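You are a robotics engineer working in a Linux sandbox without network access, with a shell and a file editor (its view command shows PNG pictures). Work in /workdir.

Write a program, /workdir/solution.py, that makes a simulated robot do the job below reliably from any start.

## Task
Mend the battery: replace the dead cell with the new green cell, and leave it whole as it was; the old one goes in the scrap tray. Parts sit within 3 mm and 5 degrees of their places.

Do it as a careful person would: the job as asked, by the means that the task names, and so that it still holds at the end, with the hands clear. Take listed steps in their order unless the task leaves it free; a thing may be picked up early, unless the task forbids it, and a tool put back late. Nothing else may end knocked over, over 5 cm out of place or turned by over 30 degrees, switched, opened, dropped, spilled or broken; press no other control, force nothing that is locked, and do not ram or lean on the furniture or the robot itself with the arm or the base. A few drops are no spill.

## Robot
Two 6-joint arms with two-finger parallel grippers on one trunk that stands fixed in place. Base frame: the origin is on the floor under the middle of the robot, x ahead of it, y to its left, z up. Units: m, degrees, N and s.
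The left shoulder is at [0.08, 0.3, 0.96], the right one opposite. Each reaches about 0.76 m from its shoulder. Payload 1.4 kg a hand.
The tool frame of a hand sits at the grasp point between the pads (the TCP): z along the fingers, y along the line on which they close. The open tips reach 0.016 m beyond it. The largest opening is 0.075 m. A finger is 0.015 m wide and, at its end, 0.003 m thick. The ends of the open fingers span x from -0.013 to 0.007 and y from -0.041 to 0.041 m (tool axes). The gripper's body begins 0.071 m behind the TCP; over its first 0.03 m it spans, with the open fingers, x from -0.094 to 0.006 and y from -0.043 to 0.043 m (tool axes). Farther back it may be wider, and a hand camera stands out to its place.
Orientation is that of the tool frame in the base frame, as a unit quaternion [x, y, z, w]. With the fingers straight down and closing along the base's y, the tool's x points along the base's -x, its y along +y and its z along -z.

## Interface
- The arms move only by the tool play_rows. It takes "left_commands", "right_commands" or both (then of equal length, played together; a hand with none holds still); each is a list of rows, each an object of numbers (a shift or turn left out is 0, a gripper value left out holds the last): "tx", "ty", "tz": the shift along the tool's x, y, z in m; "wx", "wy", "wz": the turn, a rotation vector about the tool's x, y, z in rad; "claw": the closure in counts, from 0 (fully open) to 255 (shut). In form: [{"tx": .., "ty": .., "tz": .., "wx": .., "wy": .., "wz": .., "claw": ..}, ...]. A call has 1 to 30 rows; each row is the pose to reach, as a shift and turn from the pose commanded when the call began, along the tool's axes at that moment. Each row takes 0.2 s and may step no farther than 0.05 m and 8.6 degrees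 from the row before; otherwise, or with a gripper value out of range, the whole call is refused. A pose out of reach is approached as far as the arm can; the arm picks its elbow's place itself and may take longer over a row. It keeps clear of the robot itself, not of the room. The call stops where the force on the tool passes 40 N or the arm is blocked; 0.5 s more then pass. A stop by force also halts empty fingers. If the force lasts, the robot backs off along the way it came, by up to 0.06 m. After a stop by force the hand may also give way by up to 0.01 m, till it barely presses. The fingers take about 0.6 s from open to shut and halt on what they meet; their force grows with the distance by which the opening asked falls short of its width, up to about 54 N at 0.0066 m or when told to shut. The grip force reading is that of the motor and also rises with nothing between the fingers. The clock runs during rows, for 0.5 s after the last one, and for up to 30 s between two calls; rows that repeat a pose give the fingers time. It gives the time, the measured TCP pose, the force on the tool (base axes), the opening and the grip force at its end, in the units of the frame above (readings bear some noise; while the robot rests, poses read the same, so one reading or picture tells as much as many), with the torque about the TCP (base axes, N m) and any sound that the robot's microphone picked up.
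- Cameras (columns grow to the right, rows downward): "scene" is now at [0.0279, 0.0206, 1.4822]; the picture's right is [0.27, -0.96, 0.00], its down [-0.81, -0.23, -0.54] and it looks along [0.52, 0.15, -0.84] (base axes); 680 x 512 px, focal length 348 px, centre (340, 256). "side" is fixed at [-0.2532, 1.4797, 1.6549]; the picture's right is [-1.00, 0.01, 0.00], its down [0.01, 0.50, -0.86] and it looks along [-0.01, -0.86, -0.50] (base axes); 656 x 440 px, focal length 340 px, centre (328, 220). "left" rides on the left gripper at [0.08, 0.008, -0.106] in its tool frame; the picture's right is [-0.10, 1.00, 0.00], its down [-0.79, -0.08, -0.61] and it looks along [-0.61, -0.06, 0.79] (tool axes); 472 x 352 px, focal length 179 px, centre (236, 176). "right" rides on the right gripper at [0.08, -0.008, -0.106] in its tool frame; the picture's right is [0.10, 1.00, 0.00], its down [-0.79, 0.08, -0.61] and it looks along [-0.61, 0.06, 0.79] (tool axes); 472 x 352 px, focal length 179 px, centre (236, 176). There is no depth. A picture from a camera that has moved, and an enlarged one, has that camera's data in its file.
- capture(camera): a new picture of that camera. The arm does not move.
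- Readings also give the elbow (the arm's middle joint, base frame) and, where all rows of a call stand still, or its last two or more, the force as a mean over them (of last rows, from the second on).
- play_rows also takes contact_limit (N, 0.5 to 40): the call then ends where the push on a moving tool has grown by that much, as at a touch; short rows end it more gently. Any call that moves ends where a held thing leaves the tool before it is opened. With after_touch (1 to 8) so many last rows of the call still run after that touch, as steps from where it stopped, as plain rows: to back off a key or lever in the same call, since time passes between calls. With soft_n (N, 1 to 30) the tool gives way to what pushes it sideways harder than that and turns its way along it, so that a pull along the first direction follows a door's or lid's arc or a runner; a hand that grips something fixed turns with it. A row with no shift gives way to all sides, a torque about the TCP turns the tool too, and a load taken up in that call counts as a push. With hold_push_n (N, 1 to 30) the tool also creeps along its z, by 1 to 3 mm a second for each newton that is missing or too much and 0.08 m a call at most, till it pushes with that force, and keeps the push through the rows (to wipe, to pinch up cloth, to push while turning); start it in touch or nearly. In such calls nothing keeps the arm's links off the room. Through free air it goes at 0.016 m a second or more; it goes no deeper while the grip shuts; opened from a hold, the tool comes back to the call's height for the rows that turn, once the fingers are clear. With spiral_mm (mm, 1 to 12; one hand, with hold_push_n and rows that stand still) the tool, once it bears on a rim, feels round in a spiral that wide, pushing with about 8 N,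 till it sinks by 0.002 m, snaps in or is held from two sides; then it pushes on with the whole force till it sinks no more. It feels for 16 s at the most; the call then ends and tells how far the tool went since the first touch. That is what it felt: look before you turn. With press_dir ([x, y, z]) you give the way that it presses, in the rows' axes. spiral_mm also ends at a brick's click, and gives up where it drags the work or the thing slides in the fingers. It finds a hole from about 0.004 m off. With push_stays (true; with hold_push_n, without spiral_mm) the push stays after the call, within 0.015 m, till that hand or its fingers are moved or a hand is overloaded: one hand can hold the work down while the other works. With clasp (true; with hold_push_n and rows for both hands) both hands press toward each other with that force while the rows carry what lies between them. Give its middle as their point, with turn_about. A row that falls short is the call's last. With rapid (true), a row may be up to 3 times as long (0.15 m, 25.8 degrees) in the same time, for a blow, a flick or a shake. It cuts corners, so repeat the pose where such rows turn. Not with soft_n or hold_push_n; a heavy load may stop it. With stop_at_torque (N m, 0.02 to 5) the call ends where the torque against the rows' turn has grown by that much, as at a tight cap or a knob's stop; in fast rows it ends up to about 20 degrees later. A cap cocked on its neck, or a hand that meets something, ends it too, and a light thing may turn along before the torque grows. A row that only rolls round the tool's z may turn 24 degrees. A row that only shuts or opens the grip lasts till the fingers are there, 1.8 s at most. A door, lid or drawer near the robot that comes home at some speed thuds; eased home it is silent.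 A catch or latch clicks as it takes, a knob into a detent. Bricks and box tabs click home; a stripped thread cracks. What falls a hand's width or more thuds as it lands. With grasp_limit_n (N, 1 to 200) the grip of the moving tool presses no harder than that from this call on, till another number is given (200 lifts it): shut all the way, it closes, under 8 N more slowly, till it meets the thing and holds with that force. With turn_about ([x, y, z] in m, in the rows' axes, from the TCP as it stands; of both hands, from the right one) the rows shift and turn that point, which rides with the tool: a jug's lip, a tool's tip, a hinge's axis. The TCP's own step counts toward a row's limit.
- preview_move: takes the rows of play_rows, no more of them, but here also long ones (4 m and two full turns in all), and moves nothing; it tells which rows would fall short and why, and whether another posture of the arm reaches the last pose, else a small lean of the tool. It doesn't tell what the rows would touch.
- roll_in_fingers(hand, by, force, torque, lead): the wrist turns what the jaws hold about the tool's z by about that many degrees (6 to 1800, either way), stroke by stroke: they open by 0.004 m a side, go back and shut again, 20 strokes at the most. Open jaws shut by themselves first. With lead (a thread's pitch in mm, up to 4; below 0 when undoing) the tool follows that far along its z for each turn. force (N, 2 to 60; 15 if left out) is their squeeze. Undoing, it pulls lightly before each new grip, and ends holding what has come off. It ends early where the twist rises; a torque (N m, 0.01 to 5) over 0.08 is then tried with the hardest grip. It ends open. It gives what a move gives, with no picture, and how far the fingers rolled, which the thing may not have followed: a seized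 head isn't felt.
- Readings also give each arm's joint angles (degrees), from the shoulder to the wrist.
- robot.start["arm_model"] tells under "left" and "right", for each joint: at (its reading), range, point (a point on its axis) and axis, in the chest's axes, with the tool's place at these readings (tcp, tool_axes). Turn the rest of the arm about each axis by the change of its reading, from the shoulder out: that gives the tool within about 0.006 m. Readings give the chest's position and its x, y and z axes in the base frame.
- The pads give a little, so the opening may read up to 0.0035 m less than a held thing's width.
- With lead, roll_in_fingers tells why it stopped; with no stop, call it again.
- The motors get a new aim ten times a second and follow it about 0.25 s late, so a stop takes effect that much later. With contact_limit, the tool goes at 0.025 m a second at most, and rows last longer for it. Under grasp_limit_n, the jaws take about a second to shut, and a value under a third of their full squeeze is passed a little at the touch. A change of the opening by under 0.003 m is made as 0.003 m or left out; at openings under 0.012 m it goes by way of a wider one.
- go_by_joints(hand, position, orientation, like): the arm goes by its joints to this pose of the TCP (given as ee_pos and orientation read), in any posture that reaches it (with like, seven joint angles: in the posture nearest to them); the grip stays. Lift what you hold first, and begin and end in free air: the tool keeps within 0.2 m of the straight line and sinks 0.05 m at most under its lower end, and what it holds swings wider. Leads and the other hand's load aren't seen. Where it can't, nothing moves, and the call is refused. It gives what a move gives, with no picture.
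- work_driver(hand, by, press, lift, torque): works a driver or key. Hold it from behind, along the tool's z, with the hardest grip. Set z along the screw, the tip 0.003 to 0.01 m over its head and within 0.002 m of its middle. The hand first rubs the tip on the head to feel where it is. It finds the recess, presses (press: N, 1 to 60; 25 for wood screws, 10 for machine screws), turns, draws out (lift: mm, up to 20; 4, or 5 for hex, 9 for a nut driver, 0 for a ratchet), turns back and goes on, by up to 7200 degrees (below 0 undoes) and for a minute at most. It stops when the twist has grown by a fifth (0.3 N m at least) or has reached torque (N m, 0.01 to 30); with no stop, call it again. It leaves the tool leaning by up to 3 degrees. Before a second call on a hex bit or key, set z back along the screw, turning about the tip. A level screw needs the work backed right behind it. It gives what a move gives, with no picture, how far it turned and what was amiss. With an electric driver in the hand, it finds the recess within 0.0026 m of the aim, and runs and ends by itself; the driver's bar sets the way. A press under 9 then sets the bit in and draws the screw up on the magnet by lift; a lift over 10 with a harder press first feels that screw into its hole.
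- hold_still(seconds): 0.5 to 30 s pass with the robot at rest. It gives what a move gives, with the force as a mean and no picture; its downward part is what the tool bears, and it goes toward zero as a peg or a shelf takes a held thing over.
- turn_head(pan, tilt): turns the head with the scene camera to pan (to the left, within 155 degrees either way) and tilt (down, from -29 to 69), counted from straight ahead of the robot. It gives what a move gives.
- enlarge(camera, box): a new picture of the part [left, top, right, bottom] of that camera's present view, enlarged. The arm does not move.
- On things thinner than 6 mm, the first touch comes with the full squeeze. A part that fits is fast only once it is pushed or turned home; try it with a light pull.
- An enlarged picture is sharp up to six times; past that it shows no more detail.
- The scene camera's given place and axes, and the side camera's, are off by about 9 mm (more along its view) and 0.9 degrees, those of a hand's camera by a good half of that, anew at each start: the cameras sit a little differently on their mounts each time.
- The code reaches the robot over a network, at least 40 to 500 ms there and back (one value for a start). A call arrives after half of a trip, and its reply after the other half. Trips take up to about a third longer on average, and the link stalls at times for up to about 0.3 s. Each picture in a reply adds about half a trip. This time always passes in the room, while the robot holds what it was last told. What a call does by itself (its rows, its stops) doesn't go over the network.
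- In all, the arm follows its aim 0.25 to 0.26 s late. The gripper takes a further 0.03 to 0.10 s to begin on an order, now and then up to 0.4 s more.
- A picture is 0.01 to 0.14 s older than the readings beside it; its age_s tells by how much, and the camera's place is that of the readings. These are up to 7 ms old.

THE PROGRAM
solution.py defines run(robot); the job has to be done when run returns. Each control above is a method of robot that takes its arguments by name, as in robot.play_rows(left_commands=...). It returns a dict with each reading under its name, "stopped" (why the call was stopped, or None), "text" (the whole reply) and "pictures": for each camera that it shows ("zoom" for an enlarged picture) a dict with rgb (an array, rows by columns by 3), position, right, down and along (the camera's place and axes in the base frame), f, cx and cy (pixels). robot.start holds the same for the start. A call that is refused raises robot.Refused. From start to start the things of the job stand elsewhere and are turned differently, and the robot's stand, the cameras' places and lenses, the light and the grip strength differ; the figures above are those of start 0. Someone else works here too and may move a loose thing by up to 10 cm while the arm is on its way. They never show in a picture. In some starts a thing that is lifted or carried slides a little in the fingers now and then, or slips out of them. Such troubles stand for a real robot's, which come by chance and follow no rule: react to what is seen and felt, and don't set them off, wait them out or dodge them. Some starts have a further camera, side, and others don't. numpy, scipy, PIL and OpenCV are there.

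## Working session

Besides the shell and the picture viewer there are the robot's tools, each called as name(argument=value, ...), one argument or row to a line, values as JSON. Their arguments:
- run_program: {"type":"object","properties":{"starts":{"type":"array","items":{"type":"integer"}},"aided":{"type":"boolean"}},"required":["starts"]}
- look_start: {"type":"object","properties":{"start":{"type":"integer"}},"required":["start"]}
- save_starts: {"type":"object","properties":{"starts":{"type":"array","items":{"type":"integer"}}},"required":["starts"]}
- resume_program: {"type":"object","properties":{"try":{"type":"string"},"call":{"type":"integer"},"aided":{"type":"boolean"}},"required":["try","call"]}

Start 0 reads:
t: 0.0
left_ee_pos: [0.2883, 0.3065, 0.9569]
left_orientation: [0.002, 1.0, 0.003, 0.0]
left_force: [0.7, 0.0, 0.0]
left_moment: [-0.01, 0.01, 0.01]
left_width: 0.0752
left_grasp_force: 0.0
left_joint angles: [-1.1, 0.4, 0.0, 109.5, 70.2, 90.3, -1.4]
left_elbow: [0.0821, 0.3, 1.2239]
right_ee_pos: [0.2724, -0.0131, 0.9577]
right_orientation: [-0.003, 1.0, 0.003, -0.001]
right_force: [0.1, -0.4, -0.1]
right_moment: [0.02, -0.01, -0.01]
right_width: 0.0752
right_grasp_force: 0.0
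right_joint angles: [48.1, 25.0, 0.0, 79.1, 75.7, 89.7, 47.7]
right_elbow: [0.1479, -0.2023, 1.1991]
chest position: [0.0001, -0.0001, 0.9601]
chest axes: [[1.0, 0.0, 0.0], [0.0, 1.0, 0.0], [0.0, 0.0, 1.0]]
head pan, tilt: [15.6, 57.2]
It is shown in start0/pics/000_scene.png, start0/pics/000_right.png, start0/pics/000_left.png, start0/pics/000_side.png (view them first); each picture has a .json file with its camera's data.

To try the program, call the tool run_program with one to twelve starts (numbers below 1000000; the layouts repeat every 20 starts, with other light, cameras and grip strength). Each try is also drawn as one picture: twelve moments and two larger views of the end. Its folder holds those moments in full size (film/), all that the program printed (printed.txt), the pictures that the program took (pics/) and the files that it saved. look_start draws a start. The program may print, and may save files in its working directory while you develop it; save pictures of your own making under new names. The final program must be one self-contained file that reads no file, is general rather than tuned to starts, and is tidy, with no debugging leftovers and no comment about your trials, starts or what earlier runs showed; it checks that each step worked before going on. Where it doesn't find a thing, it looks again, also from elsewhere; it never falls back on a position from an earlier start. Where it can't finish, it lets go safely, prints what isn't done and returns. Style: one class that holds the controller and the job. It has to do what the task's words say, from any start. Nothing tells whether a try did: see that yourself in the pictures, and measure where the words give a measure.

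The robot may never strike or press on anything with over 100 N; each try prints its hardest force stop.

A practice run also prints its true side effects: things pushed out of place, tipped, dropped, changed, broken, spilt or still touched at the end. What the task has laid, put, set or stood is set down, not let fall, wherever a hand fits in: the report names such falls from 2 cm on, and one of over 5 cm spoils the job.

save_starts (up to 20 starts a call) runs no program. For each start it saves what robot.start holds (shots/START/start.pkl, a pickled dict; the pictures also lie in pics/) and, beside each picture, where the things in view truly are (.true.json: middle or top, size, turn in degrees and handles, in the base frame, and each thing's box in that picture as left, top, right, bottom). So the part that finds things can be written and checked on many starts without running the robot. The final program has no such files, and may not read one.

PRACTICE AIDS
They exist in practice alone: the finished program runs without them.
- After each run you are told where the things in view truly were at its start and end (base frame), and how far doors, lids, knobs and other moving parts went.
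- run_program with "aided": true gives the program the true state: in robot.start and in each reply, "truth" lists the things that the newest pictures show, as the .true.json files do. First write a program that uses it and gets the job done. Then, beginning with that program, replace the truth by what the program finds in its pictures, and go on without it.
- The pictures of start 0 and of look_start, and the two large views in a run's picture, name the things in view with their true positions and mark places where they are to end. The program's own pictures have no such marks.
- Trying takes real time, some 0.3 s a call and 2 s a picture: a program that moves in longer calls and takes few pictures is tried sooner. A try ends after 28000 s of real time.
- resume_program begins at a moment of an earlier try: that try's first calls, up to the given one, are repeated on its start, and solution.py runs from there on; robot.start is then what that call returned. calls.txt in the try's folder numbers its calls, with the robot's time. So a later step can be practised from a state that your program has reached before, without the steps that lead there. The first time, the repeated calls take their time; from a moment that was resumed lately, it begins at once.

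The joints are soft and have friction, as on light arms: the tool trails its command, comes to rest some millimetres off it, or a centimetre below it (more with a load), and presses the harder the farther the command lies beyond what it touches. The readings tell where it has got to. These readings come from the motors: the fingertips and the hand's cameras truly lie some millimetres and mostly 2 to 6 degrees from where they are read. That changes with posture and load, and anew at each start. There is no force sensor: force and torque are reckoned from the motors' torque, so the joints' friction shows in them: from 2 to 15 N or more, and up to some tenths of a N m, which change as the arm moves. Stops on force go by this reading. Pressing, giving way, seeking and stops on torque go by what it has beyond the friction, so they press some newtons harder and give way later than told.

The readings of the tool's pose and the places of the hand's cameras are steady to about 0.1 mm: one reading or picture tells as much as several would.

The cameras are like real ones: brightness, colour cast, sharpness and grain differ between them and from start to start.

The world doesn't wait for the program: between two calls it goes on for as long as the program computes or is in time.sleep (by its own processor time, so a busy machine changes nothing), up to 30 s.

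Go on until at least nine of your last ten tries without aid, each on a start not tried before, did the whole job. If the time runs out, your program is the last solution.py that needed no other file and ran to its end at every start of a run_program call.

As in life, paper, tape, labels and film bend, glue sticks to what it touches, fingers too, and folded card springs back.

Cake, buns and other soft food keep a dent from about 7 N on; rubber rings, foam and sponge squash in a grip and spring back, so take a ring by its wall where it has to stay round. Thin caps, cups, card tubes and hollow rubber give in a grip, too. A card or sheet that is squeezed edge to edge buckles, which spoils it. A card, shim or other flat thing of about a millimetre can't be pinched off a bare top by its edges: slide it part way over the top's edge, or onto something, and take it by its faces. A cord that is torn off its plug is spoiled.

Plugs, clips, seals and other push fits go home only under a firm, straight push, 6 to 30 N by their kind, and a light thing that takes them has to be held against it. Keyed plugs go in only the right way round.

```bash
cd /workdir; ls -laR . | head -50; cat start0/pics/*.json
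```

```text
.:
total 16
drwxr-xr-x  4 agent agent 4096 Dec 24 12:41 .
drwxr-xr-x 22 root  root  4096 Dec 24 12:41 ..
drwxr-xr-x  2 agent agent 4096 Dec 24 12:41 pics
drwxr-xr-x  3 agent agent 4096 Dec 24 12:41 start0

./pics:
total 8
drwxr-xr-x 2 agent agent 4096 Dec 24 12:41 .
drwxr-xr-x 4 agent agent 4096 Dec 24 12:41 ..

./start0:
total 12
drwxr-xr-x 3 agent agent 4096 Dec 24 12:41 .
drwxr-xr-x 4 agent agent 4096 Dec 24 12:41 ..
drwxr-xr-x 2 agent agent 4096 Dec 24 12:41 pics

./start0/pics:
total 1528
drwxr-xr-x 2 agent agent   4096 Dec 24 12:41 .
drwxr-xr-x 3 agent agent   4096 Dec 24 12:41 ..
-rw-r--r-- 1 agent agent    198 Jan  1  1970 000_left.json
-rw-r--r-- 1 agent agent 279026 Jan  1  1970 000_left.png
-rw-r--r-- 1 agent agent    199 Jan  1  1970 000_right.json
-rw-r--r-- 1 agent agent 222334 Jan  1  1970 000_right.png
-rw-r--r-- 1 agent agent    198 Jan  1  1970 000_scene.json
-rw-r--r-- 1 agent agent 491890 Jan  1  1970 000_scene.png
-rw-r--r-- 1 agent agent    198 Jan  1  1970 000_side.json
-rw-r--r-- 1 agent agent 535451 Jan  1  1970 000_side.png
{"position": [0.2097, 0.3139, 1.063], "right": [0.1021, 0.9947, 0.0044], "down": [0.7863, -0.0834, 0.6122], "along": [0.6094, -0.0591, -0.7907], "f": 179.4, "cx": 236.0, "cy": 176.0, "age_s": 0.037}{"position": [0.1926, -0.0223, 1.0631], "right": [-0.1032, 0.9946, 0.0067], "down": [0.7866, 0.0775, 0.6127], "along": [0.6088, 0.0686, -0.7903], "f": 179.4, "cx": 236.0, "cy": 176.0, "age_s": 0.021}{"position": [0.0279, 0.0206, 1.4822], "right": [0.2689, -0.9632, 0.0], "down": [-0.8093, -0.2259, -0.5422], "along": [0.5222, 0.1458, -0.8403], "f": 347.7, "cx": 340.0, "cy": 256.0, "age_s": 0.054}{"position": [-0.2532, 1.4797, 1.6549], "right": [-0.9999, 0.011, 0.0], "down": [0.0055, 0.5043, -0.8635], "along": [-0.0095, -0.8634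, -0.5044], "f": 339.5, "cx": 328.0, "cy": 220.0, "age_s": 0.117}
```

View /workdir/start0/pics/000_scene.png

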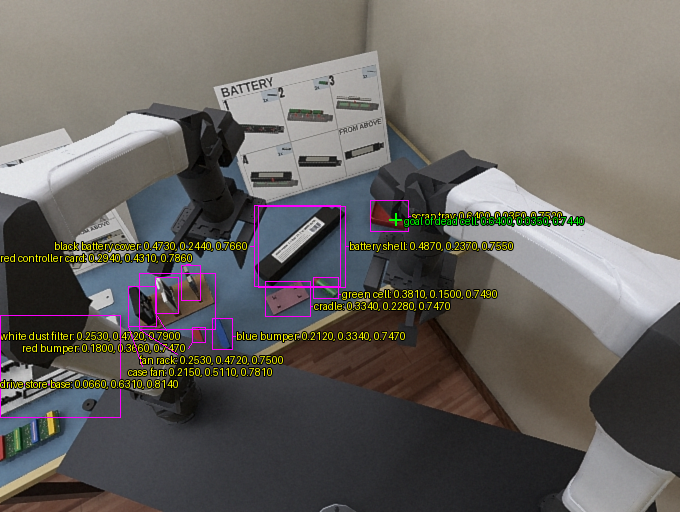

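View /workdir/start0/pics/000_right.png

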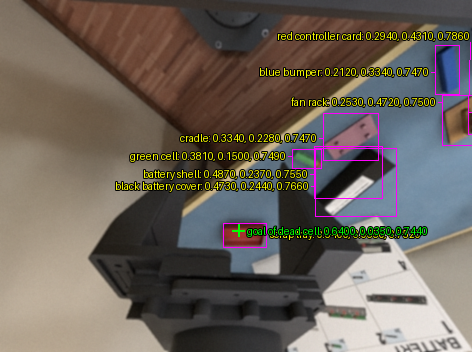

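View /workdir/start0/pics/000_left.png

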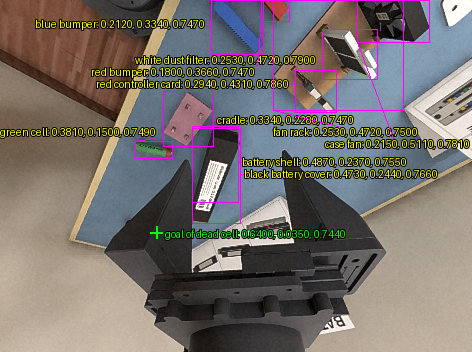

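View /workdir/start0/pics/000_side.png

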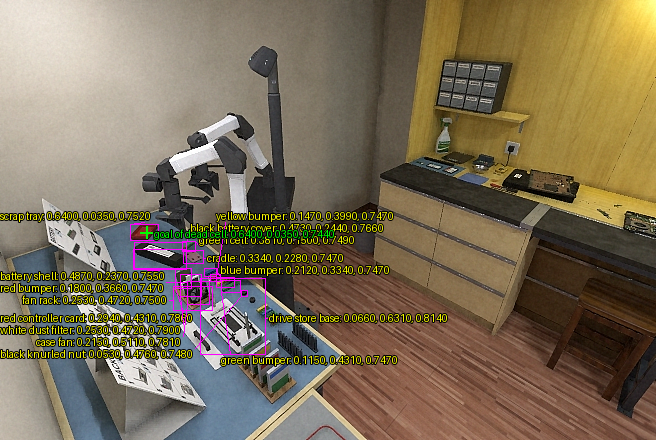

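save_starts(
  starts=[0,1,2,3,4,5,6,7,8,9,10,11,12,13,14,15,16,17,18,19],
)

```text
shots/0: start.pkl, pics/000_scene.true.json, pics/000_right.true.json, pics/000_left.true.json, pics/000_side.true.json
shots/1: start.pkl, pics/000_scene.true.json, pics/000_right.true.json, pics/000_left.true.json, pics/000_side.true.json
shots/2: start.pkl, pics/000_scene.true.json, pics/000_right.true.json, pics/000_left.true.json, pics/000_side.true.json
shots/3: start.pkl, pics/000_scene.true.json, pics/000_right.true.json, pics/000_left.true.json, pics/000_side.true.json
shots/4: start.pkl, pics/000_scene.true.json, pics/000_right.true.json, pics/000_left.true.json, pics/000_side.true.json
shots/5: start.pkl, pics/000_scene.true.json, pics/000_right.true.json, pics/000_left.true.json, pics/000_side.true.json
shots/6: start.pkl, pics/000_scene.true.json, pics/000_right.true.json, pics/000_left.true.json, pics/000_side.true.json
shots/7: start.pkl, pics/000_scene.true.json, pics/000_right.true.json, pics/000_left.true.json, pics/000_side.true.json
shots/8: start.pkl, pics/000_scene.true.json, pics/000_right.true.json, pics/000_left.true.json, pics/000_side.true.json
shots/9: start.pkl, pics/000_scene.true.json, pics/000_right.true.json, pics/000_left.true.json, pics/000_side.true.json
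shots/10: start.pkl, pics/000_scene.true.json, pics/000_right.true.json, pics/000_left.true.json, pics/000_side.true.json
shots/11: start.pkl, pics/000_scene.true.json, pics/000_right.true.json, pics/000_left.true.json, pics/000_side.true.json
shots/12: start.pkl, pics/000_scene.true.json, pics/000_right.true.json, pics/000_left.true.json, pics/000_side.true.json
shots/13: start.pkl, pics/000_scene.true.json, pics/000_right.true.json, pics/000_left.true.json, pics/000_side.true.json
shots/14: start.pkl, pics/000_scene.true.json, pics/000_right.true.json, pics/000_left.true.json, pics/000_side.true.json
shots/15: start.pkl, pics/000_scene.true.json, pics/000_right.true.json, pics/000_left.true.json, pics/000_side.true.json
shots/16: start.pkl, pics/000_scene.true.json, pics/000_right.true.json, pics/000_left.true.json, pics/000_side.true.json
shots/17: start.pkl, pics/000_scene.true.json, pics/000_right.true.json, pics/000_left.true.json, pics/000_side.true.json
shots/18: start.pkl, pics/000_scene.true.json, pics/000_right.true.json, pics/000_left.true.json, pics/000_side.true.json
shots/19: start.pkl, pics/000_scene.true.json, pics/000_right.true.json, pics/000_left.true.json, pics/000_side.true.json
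```

```bash
cd /workdir; ls shots/0 shots/0/pics; cat shots/0/pics/000_scene.true.json; echo; python -c "
import pickle
d=pickle.load(open('shots/0/start.pkl','rb'))
for k,v in d.items():
    if k=='pictures':
        for c,p in v.items(): print(c,{kk:(vv if kk!='rgb' else vv.shape) for kk,vv in p.items()})
    else: print(k,repr(v))
"; nproc; free -g; python -V; pip list 2>/dev/null
```

```text
shots/0:
pics
start.pkl

shots/0/pics:
000_left.json
000_left.png
000_left.true.json
000_right.json
000_right.png
000_right.true.json
000_scene.json
000_scene.png
000_scene.true.json
000_side.json
000_side.png
000_side.true.json
{"time_s": 0.0, "things": [{"name": "battery shell", "centre": [0.487, 0.237, 0.755], "size": [0.278, 0.05, 0.031], "yaw": -25.0, "tilt": 0, "foot_top_z": [0.74, 0.771], "box": [258, 206, 345, 287]}, {"name": "green cell", "centre": [0.381, 0.15, 0.749], "size": [0.065, 0.018, 0.018], "yaw": 66.0, "tilt": 0, "foot_top_z": [0.74, 0.758], "box": [313, 277, 338, 298]}, {"name": "black battery cover", "centre": [0.473, 0.244, 0.766], "size": [0.248, 0.05, 0.036], "yaw": -25.0, "tilt": 0, "foot_top_z": [0.748, 0.784], "box": [254, 205, 340, 286]}, {"name": "scrap tray", "top": [0.64, 0.035, 0.744], "size": [0.11, 0.076], "yaw": 90.0}, {"name": "red controller card", "centre": [0.294, 0.431, 0.786], "size": [0.008, 0.056, 0.08], "yaw": -45.0, "tilt": 1, "foot_top_z": [0.746, 0.826], "box": [181, 265, 200, 300]}, {"name": "blue bumper", "centre": [0.212, 0.334, 0.747], "size": [0.015, 0.076, 0.014], "yaw": -45.0, "tilt": 0, "foot_top_z": [0.74, 0.754], "box": [212, 318, 232, 349]}, {"name": "cradle", "centre": [0.334, 0.228, 0.747], "size": [0.09, 0.05, 0.014], "yaw": -45.0, "tilt": 0, "foot_top_z": [0.74, 0.754], "box": [265, 281, 310, 316]}, {"name": "white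 dust filter", "centre": [0.253, 0.472, 0.79], "size": [0.006, 0.07, 0.088], "yaw": -45.0, "tilt": 0, "foot_top_z": [0.746, 0.834], "box": [155, 277, 178, 313]}, {"name": "red bumper", "centre": [0.18, 0.366, 0.747], "size": [0.015, 0.076, 0.014], "yaw": -45.0, "tilt": 0, "foot_top_z": [0.74, 0.754], "box": [192, 327, 205, 342]}, {"name": "yellow bumper", "centre": [0.147, 0.399, 0.747], "size": [0.015, 0.076, 0.014], "yaw": -45.0, "tilt": 0, "foot_top_z": [0.74, 0.754]}, {"name": "fan rack", "centre": [0.253, 0.472, 0.75], "size": [0.16, 0.09, 0.02], "yaw": -45.0, "tilt": 0, "foot_top_z": [0.74, 0.76], "box": [139, 273, 215, 329]}, {"name": "case fan", "centre": [0.215, 0.511, 0.781], "size": [0.015, 0.07, 0.07], "yaw": -45.0, "tilt": 0, "foot_top_z": [0.746, 0.816], "box": [128, 286, 156, 326]}, {"name": "green bumper", "centre": [0.115, 0.431, 0.747], "size": [0.015, 0.076, 0.014], "yaw": -45.0, "tilt": 0, "foot_top_z": [0.74, 0.754]}, {"name": "black knurled nut", "centre": [0.053, 0.476, 0.748], "size": [0.022, 0.022, 0.017], "yaw": -45.0, "tilt": 0, "foot_top_z": [0.74, 0.757]}, {"name": "scrap tray", "centre": [0.64, 0.035, 0.752], "size": [0.12, 0.085, 0.025], "yaw": 90.0, "tilt": 0, "foot_top_z": [0.74, 0.765], "box": [370, 200, 408, 231]}, {"name": "drive store base", "centre": [0.066, 0.631, 0.814], "size": [0.248, 0.108, 0.147], "yaw": -45.0, "tilt": 0, "foot_top_z": [0.74, 0.887], "box": [0, 315, 120, 417]}]}
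stopped None
text 't: 0.0\nleft_ee_pos: [0.2883, 0.3065, 0.9569]\nleft_orientation: [0.002, 1.0, 0.003, 0.0]\nleft_force: [0.7, 0.0, 0.0]\nleft_moment: [-0.01, 0.01, 0.01]\nleft_width: 0.0752\nleft_grasp_force: 0.0\nleft_joint angles: [-1.1, 0.4, 0.0, 109.5, 70.2, 90.3, -1.4]\nleft_elbow: [0.0821, 0.3, 1.2239]\nright_ee_pos: [0.2724, -0.0131, 0.9577]\nright_orientation: [-0.003, 1.0, 0.003, -0.001]\nright_force: [0.1, -0.4, -0.1]\nright_moment: [0.02, -0.01, -0.01]\nright_width: 0.0752\nright_grasp_force: 0.0\nright_joint angles: [48.1, 25.0, 0.0, 79.1, 75.7, 89.7, 47.7]\nright_elbow: [0.1479, -0.2023, 1.1991]\nchest position: [0.0001, -0.0001, 0.9601]\nchest axes: [[1.0, 0.0, 0.0], [0.0, 1.0, 0.0], [0.0, 0.0, 1.0]]\nhead pan, tilt: [15.6, 57.2]'
t 0.0
left_ee_pos [0.2883, 0.3065, 0.9569]
left_orientation [0.002, 1.0, 0.003, 0.0]
left_force [0.7, 0.0, 0.0]
left_moment [-0.01, 0.01, 0.01]
left_width 0.0752
left_grasp_force 0.0
left_joint angles [-1.1, 0.4, 0.0, 109.5, 70.2, 90.3, -1.4]
left_elbow [0.0821, 0.3, 1.2239]
right_ee_pos [0.2724, -0.0131, 0.9577]
right_orientation [-0.003, 1.0, 0.003, -0.001]
right_force [0.1, -0.4, -0.1]
right_moment [0.02, -0.01, -0.01]
right_width 0.0752
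right_grasp_force 0.0
right_joint angles [48.1, 25.0, 0.0, 79.1, 75.7, 89.7, 47.7]
right_elbow [0.1479, -0.2023, 1.1991]
chest position [0.0001, -0.0001, 0.9601]
chest axes [[1.0, 0.0, 0.0], [0.0, 1.0, 0.0], [0.0, 0.0, 1.0]]
head pan, tilt [15.6, 57.2]
scene {'position': array([0.0279, 0.0206, 1.4822]), 'right': array([ 0.2689, -0.9632,  0.    ]), 'down': array([-0.8093, -0.2259, -0.5422]), 'along': array([ 0.5222,  0.1458, -0.8403]), 'f': 347.7, 'cx': 340.0, 'cy': 256.0, 'age_s': 0.054, 'rgb': (512, 680, 3)}
right {'position': array([ 0.1926, -0.0223,  1.0631]), 'right': array([-0.1032,  0.9946,  0.0067]), 'down': array([0.7866, 0.0775, 0.6127]), 'along': array([ 0.6088,  0.0686, -0.7903]), 'f': 179.4, 'cx': 236.0, 'cy': 176.0, 'age_s': 0.021, 'rgb': (352, 472, 3)}
left {'position': array([0.2097, 0.3139, 1.063 ]), 'right': array([0.1021, 0.9947, 0.0044]), 'down': array([ 0.7863, -0.0834,  0.6122]), 'along': array([ 0.6094, -0.0591, -0.7907]), 'f': 179.4, 'cx': 236.0, 'cy': 176.0, 'age_s': 0.037, 'rgb': (352, 472, 3)}
side {'position': array([-0.2532,  1.4797,  1.6549]), 'right': array([-0.9999,  0.011 ,  0.    ]), 'down': array([ 0.0055,  0.5043, -0.8635]), 'along': array([-0.0095, -0.8634, -0.5044]), 'f': 339.5, 'cx': 328.0, 'cy': 220.0, 'age_s': 0.117, 'rgb': (440, 656, 3)}
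arm_model {'left': {'at': [-1.13, 0.36, 0.0, 109.51, 70.16, 90.27, -1.36], 'range': [[-148.0, 173.0], [-88.0, 118.0], [0.0, 0.0], [2.0, 175.0], [-88.0, 88.0], [2.0, 178.0], [-118.0, 118.0]], 'point': [[0.06, 0.3, -0.0409], [0.08, 0.3004, 0.0], [0.08, 0.3004, 0.0], [0.0816, 0.3004, 0.264], [0.3324, 0.3054, 0.2371], [0.3719, 0.3062, 0.1631], [0.3323, 0.3056, 0.1278]], 'axis': [[0.0, 0.0, -1.0], [-0.0198, 0.9998, 0.0], [0.0, 0.0, 0.0], [-0.0198, 0.9998, 0.0], [-0.0198, 0.9998, 0.0], [0.9998, 0.0198, -0.0006], [0.0007, -0.0048, 1.0]], 'slides': [False, False, False, False, False, False, False], 'tcp': [0.2883, 0.3064, -0.0031], 'tool_axes': [[-1.0, 0.004, 0.0007], [0.004, 1.0, 0.0048], [-0.0007, 0.0048, -1.0]]}, 'right': {'at': [48.07, 25.01, 0.0, 79.07, 75.65, 89.67, 47.73], 'range': [[-148.0, 173.0], [-88.0, 118.0], [0.0, 0.0], [2.0, 175.0], [-88.0, 88.0], [2.0, 178.0], [-118.0, 118.0]], 'point': [[0.06, -0.3, -0.0409], [0.0733, -0.2851, 0.0], [0.0733, -0.2851, 0.0], [0.1479, -0.2021, 0.2392], [0.3165, -0.0144, 0.2378], [0.3431, 0.0152, 0.164], [0.3167, -0.0139, 0.1285]], 'axis': [[0.0, 0.0, 1.0], [-0.7439, 0.6682, 0.0], [0.0, 0.0, 0.0], [-0.7439, 0.6682, 0.0], [-0.7439, 0.6682, 0.0], [-0.6682, -0.7439, -0.0046], [-0.0012, 0.0072, -1.0]], 'slides': [False, False, False, False, False, False, False], 'tcp': [0.2725, -0.0132, -0.0024], 'tool_axes': [[-1.0, -0.0059, 0.0011], [-0.0059, 1.0, 0.0073], [-0.0012, 0.0072, -1.0]]}}
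2
               total        used        free      shared  buff/cache   available
Mem:               3           0           3           0           0           3
Swap:              0           0           0
Python 3.13.15
```

```bash
cd /workdir; cat > mont.py <<'E'
import sys
from PIL import Image, ImageDraw
def mont(files,out,cols=2,scale=1.0,labels=None):
    ims=[Image.open(f).convert('RGB') if isinstance(f,str) else f for f in files]
    ims=[i.resize((int(i.width*scale),int(i.height*scale)),Image.LANCZOS) for i in ims]
    w=max(i.width for i in ims);h=max(i.height for i in ims)
    rows=(len(ims)+cols-1)//cols
    M=Image.new('RGB',(w*cols,h*rows))
    for k,i in enumerate(ims):
        M.paste(i,((k%cols)*w,(k//cols)*h))
        ImageDraw.Draw(M).text(((k%cols)*w+3,(k//cols)*h+3),labels[k] if labels else (files[k][-34:] if isinstance(files[k],str) else str(k)),fill=(255,255,0))
    M.save(out)
if __name__=='__main__':
    mont(sys.argv[4:],sys.argv[1],int(sys.argv[2]),float(sys.argv[3]))
E
mkdir -p v
python mont.py v/a.png 3 0.9 shots/{0,1,2,3,4,5}/pics/000_scene.png
python mont.py v/b.png 3 0.9 shots/{6,7,8,9,10,11}/pics/000_scene.png
python mont.py v/c.png 4 0.7 shots/{12,13,14,15,16,17,18,19}/pics/000_scene.png
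python - <<'E'
import json,glob,pickle
for s in range(20):
    T={}
    for f in glob.glob(f'shots/{s}/pics/*.true.json'):
        for t in json.load(open(f))['things']:
            if 'centre' in t: T[t['name']]=t
    d=pickle.load(open(f'shots/{s}/start.pkl','rb'))
    print(s, d['left_ee_pos'],d['right_ee_pos'],d['head pan, tilt'])
    for n,t in T.items():
        if any(k in n for k in ['batt','cell','cradle','scrap']): print('    ',n,t['centre'],t['size'],t['yaw'],t['foot_top_z'])
    print('     other:',[n for n in T if not any(k in n for k in ['batt','cell','cradle','scrap'])])
E
```

```text
0 [0.2883, 0.3065, 0.9569] [0.2724, -0.0131, 0.9577] [15.6, 57.2]
     battery shell [0.487, 0.237, 0.755] [0.278, 0.05, 0.031] -25.0 [0.74, 0.771]
     green cell [0.381, 0.15, 0.749] [0.065, 0.018, 0.018] 66.0 [0.74, 0.758]
     black battery cover [0.473, 0.244, 0.766] [0.248, 0.05, 0.036] -25.0 [0.748, 0.784]
     cradle [0.334, 0.228, 0.747] [0.09, 0.05, 0.014] -45.0 [0.74, 0.754]
     scrap tray [0.64, 0.035, 0.752] [0.12, 0.085, 0.025] 90.0 [0.74, 0.765]
     other: ['red controller card', 'blue bumper', 'white dust filter', 'red bumper', 'yellow bumper', 'fan rack', 'case fan', 'green bumper', 'black knurled nut', 'drive store base']
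1 [0.2989, 0.2577, 0.9567] [0.2697, -0.0488, 0.9571] [6.5, 57.8]
     battery shell [0.494, 0.2, 0.755] [0.278, 0.05, 0.031] -82.0 [0.74, 0.771]
     green cell [0.403, 0.065, 0.749] [0.065, 0.018, 0.018] 177.0 [0.74, 0.758]
     black battery cover [0.492, 0.215, 0.766] [0.248, 0.05, 0.036] -82.0 [0.748, 0.784]
     cradle [0.299, 0.193, 0.747] [0.09, 0.05, 0.014] -45.0 [0.74, 0.754]
     scrap tray [0.588, -0.014, 0.752] [0.12, 0.085, 0.025] -19.0 [0.74, 0.765]
     other: ['red controller card', 'blue bumper', 'white dust filter', 'fan rack', 'yellow bumper', 'case fan', 'green bumper']
2 [0.2834, 0.2771, 1.0295] [0.2732, -0.0214, 0.957] [16.0, 57.7]
     battery shell [0.485, 0.209, 0.755] [0.278, 0.05, 0.031] -16.0 [0.74, 0.771]
     green cell [0.344, 0.119, 0.752] [0.065, 0.018, 0.018] 145.0 [0.739, 0.766]
     black battery cover [0.471, 0.213, 0.766] [0.248, 0.05, 0.036] -16.0 [0.748, 0.784]
     scrap tray [0.407, 0.047, 0.752] [0.12, 0.085, 0.025] 43.0 [0.74, 0.765]
     cradle [0.296, 0.168, 0.747] [0.09, 0.05, 0.014] -50.0 [0.74, 0.754]
     other: ['red controller card', 'white dust filter', 'blue bumper', 'red bumper', 'fan rack', 'case fan', 'yellow bumper', 'green bumper']
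3 [0.3591, 0.1662, 0.957] [0.2594, -0.0878, 1.0178] [18.8, 54.2]
     battery shell [0.441, 0.044, 0.755] [0.278, 0.05, 0.031] -59.0 [0.74, 0.771]
     green cell [0.527, 0.114, 0.749] [0.065, 0.018, 0.018] 15.0 [0.74, 0.758]
     black battery cover [0.434, 0.057, 0.766] [0.248, 0.05, 0.036] -59.0 [0.748, 0.784]
     cradle [0.299, 0.193, 0.747] [0.09, 0.05, 0.014] -45.0 [0.74, 0.754]
     scrap tray [0.593, -0.107, 0.752] [0.12, 0.085, 0.025] -45.0 [0.74, 0.765]
     other: ['red controller card', 'blue bumper', 'white dust filter', 'fan rack', 'yellow bumper', 'case fan', 'leaflet', 'green bumper']
4 [0.3051, 0.3, 0.9904] [0.2722, 0.0268, 0.9575] [21.6, 55.9]
     battery shell [0.509, 0.28, 0.755] [0.278, 0.05, 0.031] -26.0 [0.74, 0.771]
     green cell [0.42, 0.152, 0.749] [0.065, 0.018, 0.018] -10.0 [0.74, 0.758]
     black battery cover [0.496, 0.287, 0.766] [0.248, 0.05, 0.036] -26.0 [0.748, 0.784]
     cradle [0.334, 0.228, 0.747] [0.09, 0.05, 0.014] -45.0 [0.74, 0.754]
     scrap tray [0.499, 0.03, 0.752] [0.12, 0.085, 0.025] 108.0 [0.74, 0.765]
     other: ['red controller card', 'blue bumper', 'white dust filter', 'red bumper', 'fan rack', 'yellow bumper', 'case fan', 'green bumper']
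5 [0.3243, 0.3365, 1.014] [0.272, 0.0202, 0.9849] [15.0, 57.3]
     battery shell [0.492, 0.226, 0.755] [0.278, 0.05, 0.031] -51.0 [0.74, 0.771]
     green cell [0.34, 0.167, 0.753] [0.065, 0.018, 0.018] -140.0 [0.74, 0.765]
     black battery cover [0.483, 0.237, 0.766] [0.248, 0.05, 0.036] -51.0 [0.748, 0.784]
     cradle [0.385, 0.188, 0.747] [0.09, 0.05, 0.014] -57.0 [0.74, 0.754]
     other: ['red controller card', 'white dust filter', 'case fan', 'blue bumper', 'fan rack', 'red bumper', 'yellow bumper', 'green bumper', 'drive store base', 'leaflet', 'top bar']
6 [0.372, 0.2883, 0.957] [0.2725, -0.0293, 0.9572] [19.2, 58.8]
     battery shell [0.449, 0.251, 0.755] [0.278, 0.05, 0.031] -21.0 [0.74, 0.771]
     green cell [0.395, 0.041, 0.749] [0.065, 0.018, 0.018] -23.0 [0.74, 0.758]
     black battery cover [0.435, 0.256, 0.766] [0.248, 0.05, 0.036] -21.0 [0.748, 0.784]
     cradle [0.264, 0.228, 0.747] [0.09, 0.05, 0.014] -45.0 [0.74, 0.754]
     scrap tray [0.557, -0.072, 0.752] [0.12, 0.085, 0.025] -45.0 [0.74, 0.765]
     other: ['red controller card', 'white dust filter', 'fan rack', 'red bumper', 'case fan', 'yellow bumper', 'leaflet', 'green bumper']
7 [0.375, 0.2718, 0.9574] [0.2691, -0.0452, 0.9571] [12.1, 55.2]
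     battery shell [0.528, 0.181, 0.755] [0.278, 0.05, 0.031] -56.0 [0.74, 0.771]
     green cell [0.49, 0.105, 0.749] [0.065, 0.018, 0.018] -52.0 [0.74, 0.758]
     black battery cover [0.519, 0.193, 0.766] [0.248, 0.05, 0.036] -56.0 [0.748, 0.784]
     cradle [0.299, 0.193, 0.747] [0.09, 0.05, 0.014] -45.0 [0.74, 0.754]
     scrap tray [0.593, -0.107, 0.752] [0.12, 0.085, 0.025] -45.0 [0.74, 0.765]
     other: ['red controller card', 'white dust filter', 'blue bumper', 'fan rack', 'red bumper', 'case fan', 'yellow bumper', 'leaflet', 'green bumper']
8 [0.2794, 0.2788, 0.9567] [0.2742, -0.0094, 0.9572] [24.3, 53.3]
     battery shell [0.579, 0.296, 0.755] [0.278, 0.05, 0.031] -39.0 [0.74, 0.771]
     green cell [0.437, 0.161, 0.749] [0.065, 0.018, 0.018] -140.0 [0.74, 0.758]
     black battery cover [0.568, 0.306, 0.766] [0.248, 0.05, 0.036] -39.0 [0.748, 0.784]
     cradle [0.37, 0.264, 0.747] [0.09, 0.05, 0.014] -45.0 [0.74, 0.754]
     scrap tray [0.633, 0.06, 0.752] [0.12, 0.085, 0.025] -95.0 [0.74, 0.765]
     other: ['blue bumper', 'red bumper', 'red controller card', 'yellow bumper', 'white dust filter', 'green bumper', 'fan rack', 'case fan']
9 [0.2894, 0.3325, 1.0294] [0.2729, -0.0131, 0.9575] [21.8, 56.6]
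     battery shell [0.457, 0.257, 0.755] [0.278, 0.05, 0.031] -58.0 [0.74, 0.771]
     green cell [0.489, 0.016, 0.749] [0.065, 0.018, 0.018] -131.0 [0.74, 0.758]
     black battery cover [0.449, 0.269, 0.766] [0.248, 0.05, 0.036] -58.0 [0.748, 0.784]
     cradle [0.334, 0.228, 0.747] [0.09, 0.05, 0.014] -45.0 [0.74, 0.754]
     scrap tray [0.627, 0.095, 0.752] [0.12, 0.085, 0.025] 169.0 [0.74, 0.765]
     other: ['red controller card', 'white dust filter', 'blue bumper', 'red bumper', 'case fan', 'fan rack', 'yellow bumper', 'green bumper']
10 [0.3123, 0.3281, 1.0119] [0.2709, -0.0327, 0.9574] [16.9, 56.3]
     battery shell [0.507, 0.261, 0.755] [0.278, 0.05, 0.031] -35.0 [0.74, 0.771]
     green cell [0.438, 0.086, 0.749] [0.065, 0.018, 0.018] 63.0 [0.74, 0.758]
     black battery cover [0.494, 0.27, 0.766] [0.248, 0.05, 0.036] -35.0 [0.748, 0.784]
     cradle [0.334, 0.228, 0.747] [0.09, 0.05, 0.014] -45.0 [0.74, 0.754]
     scrap tray [0.622, 0.024, 0.752] [0.12, 0.085, 0.025] -2.0 [0.74, 0.765]
     other: ['red controller card', 'white dust filter', 'blue bumper', 'red bumper', 'case fan', 'fan rack', 'yellow bumper', 'green bumper']
11 [0.305, 0.2504, 1.0073] [0.2732, -0.0033, 0.9573] [18.2, 55.1]
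     battery shell [0.577, 0.253, 0.755] [0.278, 0.05, 0.031] -53.0 [0.74, 0.771]
     green cell [0.421, 0.158, 0.749] [0.065, 0.018, 0.018] -71.0 [0.74, 0.758]
     black battery cover [0.568, 0.265, 0.766] [0.248, 0.05, 0.036] -53.0 [0.748, 0.784]
     cradle [0.334, 0.299, 0.747] [0.09, 0.05, 0.014] -45.0 [0.74, 0.754]
     scrap tray [0.55, 0.103, 0.752] [0.12, 0.085, 0.025] 46.0 [0.74, 0.765]
     other: ['blue bumper', 'red controller card', 'red bumper', 'white dust filter', 'yellow bumper', 'fan rack', 'green bumper', 'case fan']
12 [0.332, 0.2162, 0.977] [0.321, -0.0964, 0.9572] [10.8, 58.3]
     battery shell [0.463, 0.17, 0.755] [0.278, 0.05, 0.031] -29.0 [0.74, 0.771]
     green cell [0.442, 0.027, 0.749] [0.065, 0.018, 0.018] -130.0 [0.74, 0.758]
     black battery cover [0.45, 0.177, 0.766] [0.248, 0.05, 0.036] -29.0 [0.748, 0.784]
     cradle [0.299, 0.193, 0.747] [0.09, 0.05, 0.014] -45.0 [0.74, 0.754]
     scrap tray [0.593, -0.107, 0.752] [0.12, 0.085, 0.025] -45.0 [0.74, 0.765]
     other: ['red controller card', 'blue bumper', 'white dust filter', 'red bumper', 'leaflet', 'fan rack', 'yellow bumper', 'case fan', 'green bumper', 'black knurled nut']
13 [0.2915, 0.2676, 1.0026] [0.2718, -0.0261, 0.9573] [17.9, 57.6]
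     battery shell [0.543, 0.16, 0.755] [0.278, 0.05, 0.031] -31.0 [0.74, 0.771]
     green cell [0.356, 0.156, 0.749] [0.065, 0.018, 0.018] -17.0 [0.74, 0.758]
     black battery cover [0.53, 0.168, 0.766] [0.248, 0.05, 0.036] -31.0 [0.748, 0.784]
     cradle [0.264, 0.228, 0.747] [0.09, 0.05, 0.014] -45.0 [0.74, 0.754]
     scrap tray [0.435, 0.047, 0.752] [0.12, 0.085, 0.025] -145.0 [0.74, 0.765]
     other: ['red controller card', 'blue bumper', 'white dust filter', 'red bumper', 'fan rack', 'yellow bumper', 'case fan', 'green bumper', 'leaflet']
14 [0.2452, 0.3546, 0.957] [0.273, 0.0293, 0.9573] [30.7, 61.1]
     battery shell [0.39, 0.313, 0.755] [0.278, 0.05, 0.031] -32.0 [0.74, 0.771]
     green cell [0.202, 0.307, 0.749] [0.065, 0.018, 0.018] -138.0 [0.74, 0.758]
     black battery cover [0.378, 0.321, 0.766] [0.248, 0.05, 0.036] -32.0 [0.748, 0.784]
     cradle [0.264, 0.228, 0.747] [0.09, 0.05, 0.014] -45.0 [0.74, 0.754]
     scrap tray [0.538, 0.153, 0.752] [0.12, 0.085, 0.025] -133.0 [0.74, 0.765]
     other: ['red controller card', 'white dust filter', 'blue bumper', 'red bumper', 'fan rack', 'case fan', 'yellow bumper', 'green bumper', 'black knurled nut', 'drive store base']
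15 [0.2789, 0.2806, 1.0173] [0.2732, -0.0028, 0.9574] [16.5, 56.5]
     battery shell [0.497, 0.247, 0.755] [0.278, 0.05, 0.031] -62.0 [0.74, 0.771]
     green cell [0.407, 0.146, 0.749] [0.065, 0.018, 0.018] -172.0 [0.74, 0.758]
     black battery cover [0.49, 0.26, 0.766] [0.248, 0.05, 0.036] -62.0 [0.748, 0.784]
     cradle [0.334, 0.228, 0.747] [0.09, 0.05, 0.014] -45.0 [0.74, 0.754]
     scrap tray [0.628, -0.072, 0.752] [0.12, 0.085, 0.025] -45.0 [0.74, 0.765]
     other: ['red controller card', 'blue bumper', 'red bumper', 'white dust filter', 'yellow bumper', 'fan rack', 'case fan', 'green bumper', 'black knurled nut']
16 [0.3107, 0.2444, 0.9569] [0.2669, -0.0558, 0.9996] [-1.2, 60.3]
     battery shell [0.466, 0.164, 0.755] [0.278, 0.05, 0.031] -64.0 [0.74, 0.771]
     green cell [0.369, -0.021, 0.749] [0.065, 0.018, 0.018] -12.0 [0.74, 0.758]
     black battery cover [0.459, 0.178, 0.766] [0.248, 0.05, 0.036] -64.0 [0.748, 0.784]
     cradle [0.334, 0.087, 0.747] [0.09, 0.05, 0.014] -45.0 [0.74, 0.754]
     scrap tray [0.569, -0.116, 0.752] [0.12, 0.085, 0.025] -77.0 [0.74, 0.765]
     other: ['red controller card', 'white dust filter', 'case fan', 'fan rack', 'blue bumper', 'red bumper', 'yellow bumper', 'drive store base', 'top bar']
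17 [0.2533, 0.3041, 0.9569] [0.2726, 0.0118, 0.9579] [23.1, 52.9]
     battery shell [0.564, 0.261, 0.755] [0.278, 0.05, 0.031] -77.0 [0.74, 0.771]
     green cell [0.423, 0.409, 0.749] [0.065, 0.018, 0.018] -110.0 [0.74, 0.758]
     black battery cover [0.56, 0.275, 0.766] [0.248, 0.05, 0.036] -77.0 [0.748, 0.784]
     cradle [0.334, 0.299, 0.747] [0.09, 0.05, 0.014] -45.0 [0.74, 0.754]
     scrap tray [0.628, -0.001, 0.752] [0.12, 0.085, 0.025] -45.0 [0.74, 0.765]
     other: ['blue bumper', 'red bumper', 'red controller card', 'yellow bumper', 'white dust filter', 'green bumper', 'fan rack', 'case fan']
18 [0.3236, 0.2268, 0.9974] [0.2684, -0.0543, 0.9572] [10.3, 56.7]
     battery shell [0.516, 0.221, 0.755] [0.278, 0.05, 0.031] -55.0 [0.74, 0.771]
     green cell [0.416, 0.089, 0.749] [0.065, 0.018, 0.018] 4.0 [0.74, 0.758]
     black battery cover [0.507, 0.234, 0.766] [0.248, 0.05, 0.036] -55.0 [0.748, 0.784]
     cradle [0.334, 0.228, 0.747] [0.09, 0.05, 0.014] -45.0 [0.74, 0.754]
     scrap tray [0.628, -0.072, 0.752] [0.12, 0.085, 0.025] -45.0 [0.74, 0.765]
     other: ['red controller card', 'blue bumper', 'red bumper', 'white dust filter', 'yellow bumper', 'fan rack', 'case fan', 'green bumper', 'leaflet']
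19 [0.3462, 0.3886, 0.957] [0.2729, -0.0049, 0.9574] [14.7, 59.1]
     battery shell [0.464, 0.268, 0.755] [0.278, 0.05, 0.031] -40.0 [0.74, 0.771]
     green cell [0.317, 0.169, 0.749] [0.065, 0.018, 0.018] 95.0 [0.74, 0.758]
     black battery cover [0.453, 0.278, 0.766] [0.248, 0.05, 0.036] -40.0 [0.748, 0.784]
     cradle [0.37, 0.193, 0.747] [0.09, 0.05, 0.014] -45.0 [0.74, 0.754]
     other: ['red controller card', 'white dust filter', 'case fan', 'fan rack', 'blue bumper', 'red bumper', 'yellow bumper', 'green bumper', 'drive store base', 'top bar', 'leaflet']
```

View /workdir/v/a.png

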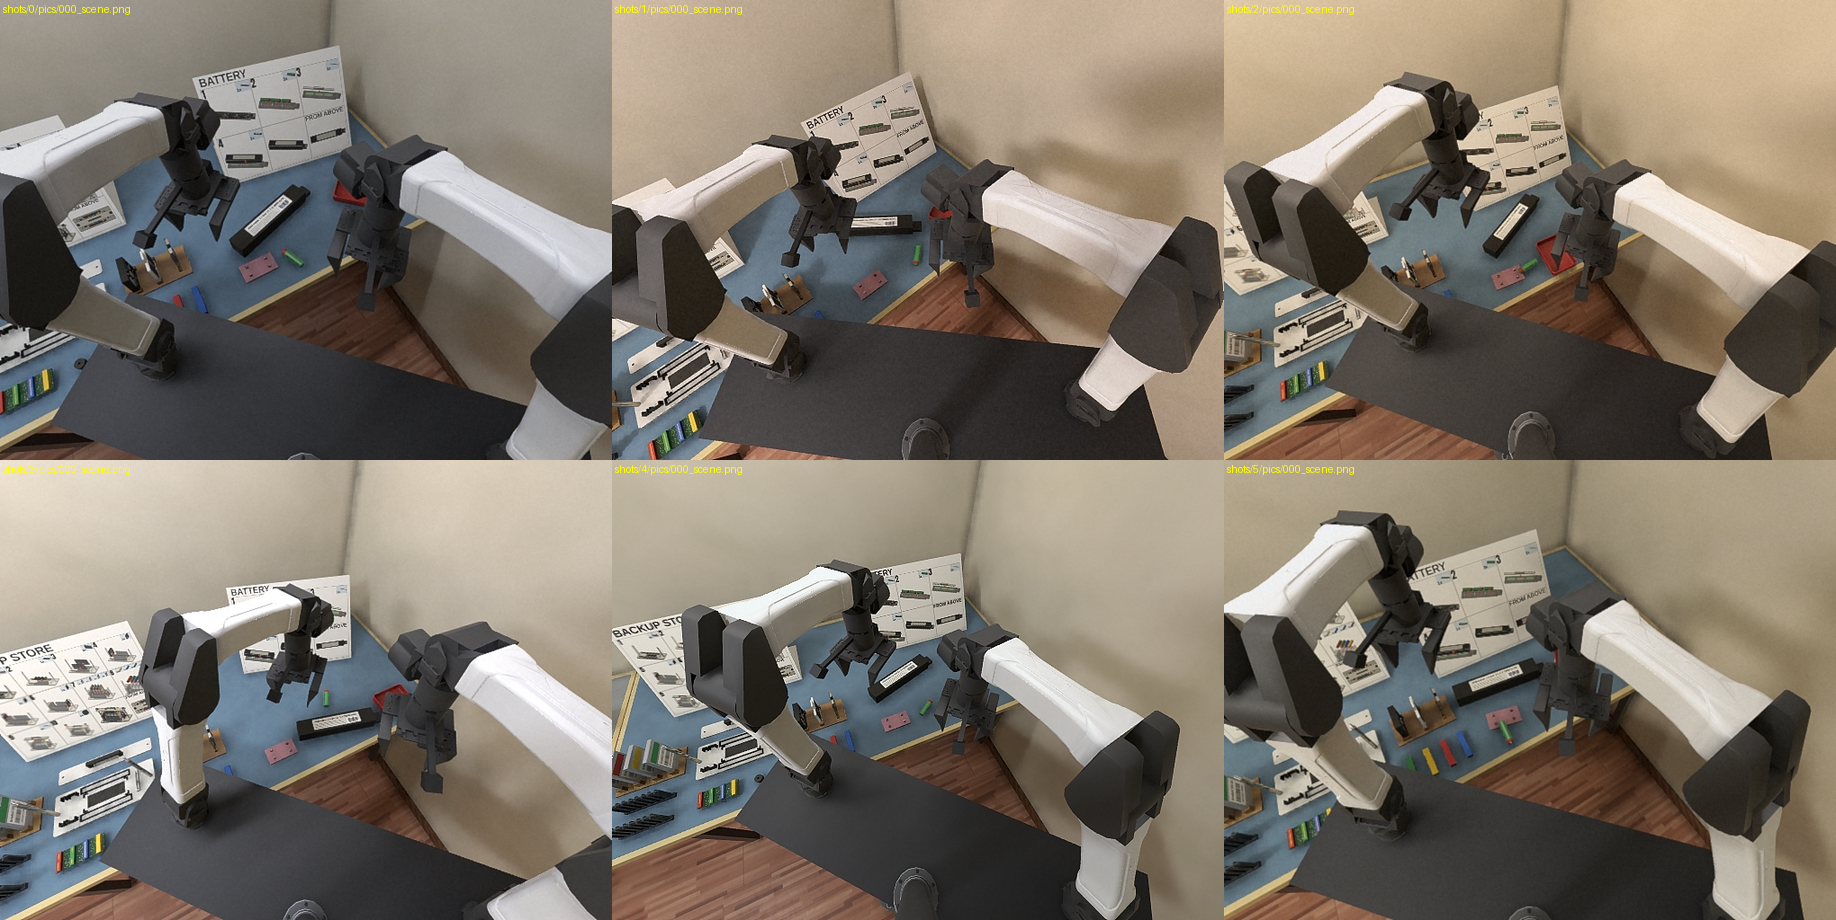

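```bash
cd /workdir; cat > solution.py <<'E'
import numpy as np
from scipy.spatial.transform import Rotation as Rot
def run(robot):
    s=robot.start
    r=robot.go_by_joints(hand='left',position=[0.2,0.5,1.05],orientation=[0,1,0,0])
    print(r['text'])
    r=robot.go_by_joints(hand='right',position=[0.22,-0.2,1.0],orientation=[0,1,0,0])
    print(r['text'])
    r=robot.turn_head(pan=20,tilt=45)
    print(r['text'], r['pictures'].keys())
    r=robot.capture(camera='scene')
    p=r['pictures']['scene']
    def proj(X):
        d=np.array(X)-p['position']
        return p['cx']+p['f']*d@p['right']/(d@p['along']),p['cy']+p['f']*d@p['down']/(d@p['along'])
    u,v=proj([0.487,0.237,0.76])
    r=robot.enlarge(camera='scene',box=[int(u-60),int(v-45),int(u+60),int(v+45)])
    print(r['text'], {k:(v if k!='rgb' else v.shape) for k,v in r['pictures']['zoom'].items()})
    for dx in (-60,0,60):
        for dy in (-150,-100):
            robot.enlarge(camera='scene',box=[int(u+dx-45),int(v+dy-34),int(u+dx+45),int(v+dy+34)])
    robot.enlarge(camera='scene',box=[int(u-110),int(v-190),int(u+110),int(v-25)])
E
```

```text
(no output)
```

run_program(
  starts=[0],
  aided=true,
)

```text
start 0: the program crashed; ended at 0 s after 1 calls; force stops 0; side effects: none; picture: runs/002_start0/film.png
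truly, at the start (base frame, m): battery shell middle [0.487, 0.237, 0.755], turned -25.0 degrees; green cell middle [0.381, 0.15, 0.749], turned 66.0 degrees; black battery cover middle [0.473, 0.244, 0.766], turned -25.0 degrees; scrap tray top [0.64, 0.035, 0.744], turned 90.0 degrees; red controller card middle [0.294, 0.431, 0.786], turned -45.0 degrees; blue bumper middle [0.212, 0.334, 0.747], turned -45.0 degrees; cradle middle [0.334, 0.228, 0.747], turned -45.0 degrees; white dust filter middle [0.253, 0.472, 0.79], turned -45.0 degrees; red bumper middle [0.18, 0.366, 0.747], turned -45.0 degrees; yellow bumper middle [0.147, 0.399, 0.747], turned -45.0 degrees; fan rack middle [0.253, 0.472, 0.75], turned -45.0 degrees; case fan middle [0.215, 0.511, 0.781], turned -45.0 degrees; green bumper middle [0.115, 0.431, 0.747], turned -45.0 degrees; black knurled nut middle [0.053, 0.476, 0.748], turned -45.0 degrees; scrap tray middle [0.64, 0.035, 0.752], turned 90.0 degrees; drive store base middle [0.066, 0.631, 0.814], turned -45.0 degrees
truly, at the end (base frame, m): battery shell middle [0.487, 0.237, 0.755], turned -25.0 degrees; green cell middle [0.381, 0.15, 0.749], turned 66.0 degrees; black battery cover middle [0.473, 0.244, 0.766], turned -25.0 degrees; scrap tray top [0.64, 0.035, 0.744], turned 90.0 degrees; red controller card middle [0.294, 0.431, 0.786], turned -45.0 degrees; blue bumper middle [0.212, 0.334, 0.747], turned -45.0 degrees; cradle middle [0.334, 0.228, 0.747], turned -45.0 degrees; white dust filter middle [0.253, 0.472, 0.79], turned -45.0 degrees; red bumper middle [0.18, 0.366, 0.747], turned -45.0 degrees; yellow bumper middle [0.147, 0.399, 0.747], turned -45.0 degrees; fan rack middle [0.253, 0.472, 0.75], turned -45.0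 degrees; case fan middle [0.215, 0.511, 0.781], turned -45.0 degrees; green bumper middle [0.115, 0.431, 0.747], turned -45.0 degrees; black knurled nut middle [0.053, 0.476, 0.748], turned -45.0 degrees; scrap tray middle [0.64, 0.035, 0.752], turned 90.0 degrees; drive store base middle [0.066, 0.631, 0.814], turned -45.0 degrees
Traceback (most recent call last):
  File "solution.py", line 5, in run
    r=robot.go_by_joints(hand='left',position=[0.2,0.5,1.05],orientation=[0,1,0,0])
Refused: it found no way there; nothing moved
```

```bash
cd /workdir; cat > solution.py <<'E'
import numpy as np
from scipy.spatial.transform import Rotation as Rot
def run(robot):
    s=robot.start
    n=8
    r=robot.play_rows(left_commands=[dict(tx=0.05*(i+1)/n,ty=0.2*(i+1)/n,tz=-0.05*(i+1)/n) for i in range(n)],right_commands=[dict(tx=0.03*(i+1)/n,ty=-0.2*(i+1)/n) for i in range(n)])
    print(r['text'],r.keys(),r['pictures'].keys())
    r=robot.turn_head(pan=20,tilt=45)
    print(r['text'], r['pictures'].keys())
    r=robot.capture(camera='scene')
    print(r['text'], r['pictures'].keys())
    p=r['pictures']['scene']
    def proj(X):
        d=np.array(X)-p['position']
        return p['cx']+p['f']*d@p['right']/(d@p['along']),p['cy']+p['f']*d@p['down']/(d@p['along'])
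    u,v=proj([0.487,0.237,0.76])
    r=robot.enlarge(camera='scene',box=[int(u-60),int(v-45),int(u+60),int(v+45)])
    print(r['text'], {k:(v if k!='rgb' else v.shape) for k,v in r['pictures']['zoom'].items()})
    for dx in (-40,30):
        for dy in (-130,-80):
            robot.enlarge(camera='scene',box=[int(u+dx-45),int(v+dy-34),int(u+dx+45),int(v+dy+34)])
    robot.enlarge(camera='scene',box=[int(u-110),int(v-190),int(u+110),int(v-25)])
E
```

```text
(no output)
```

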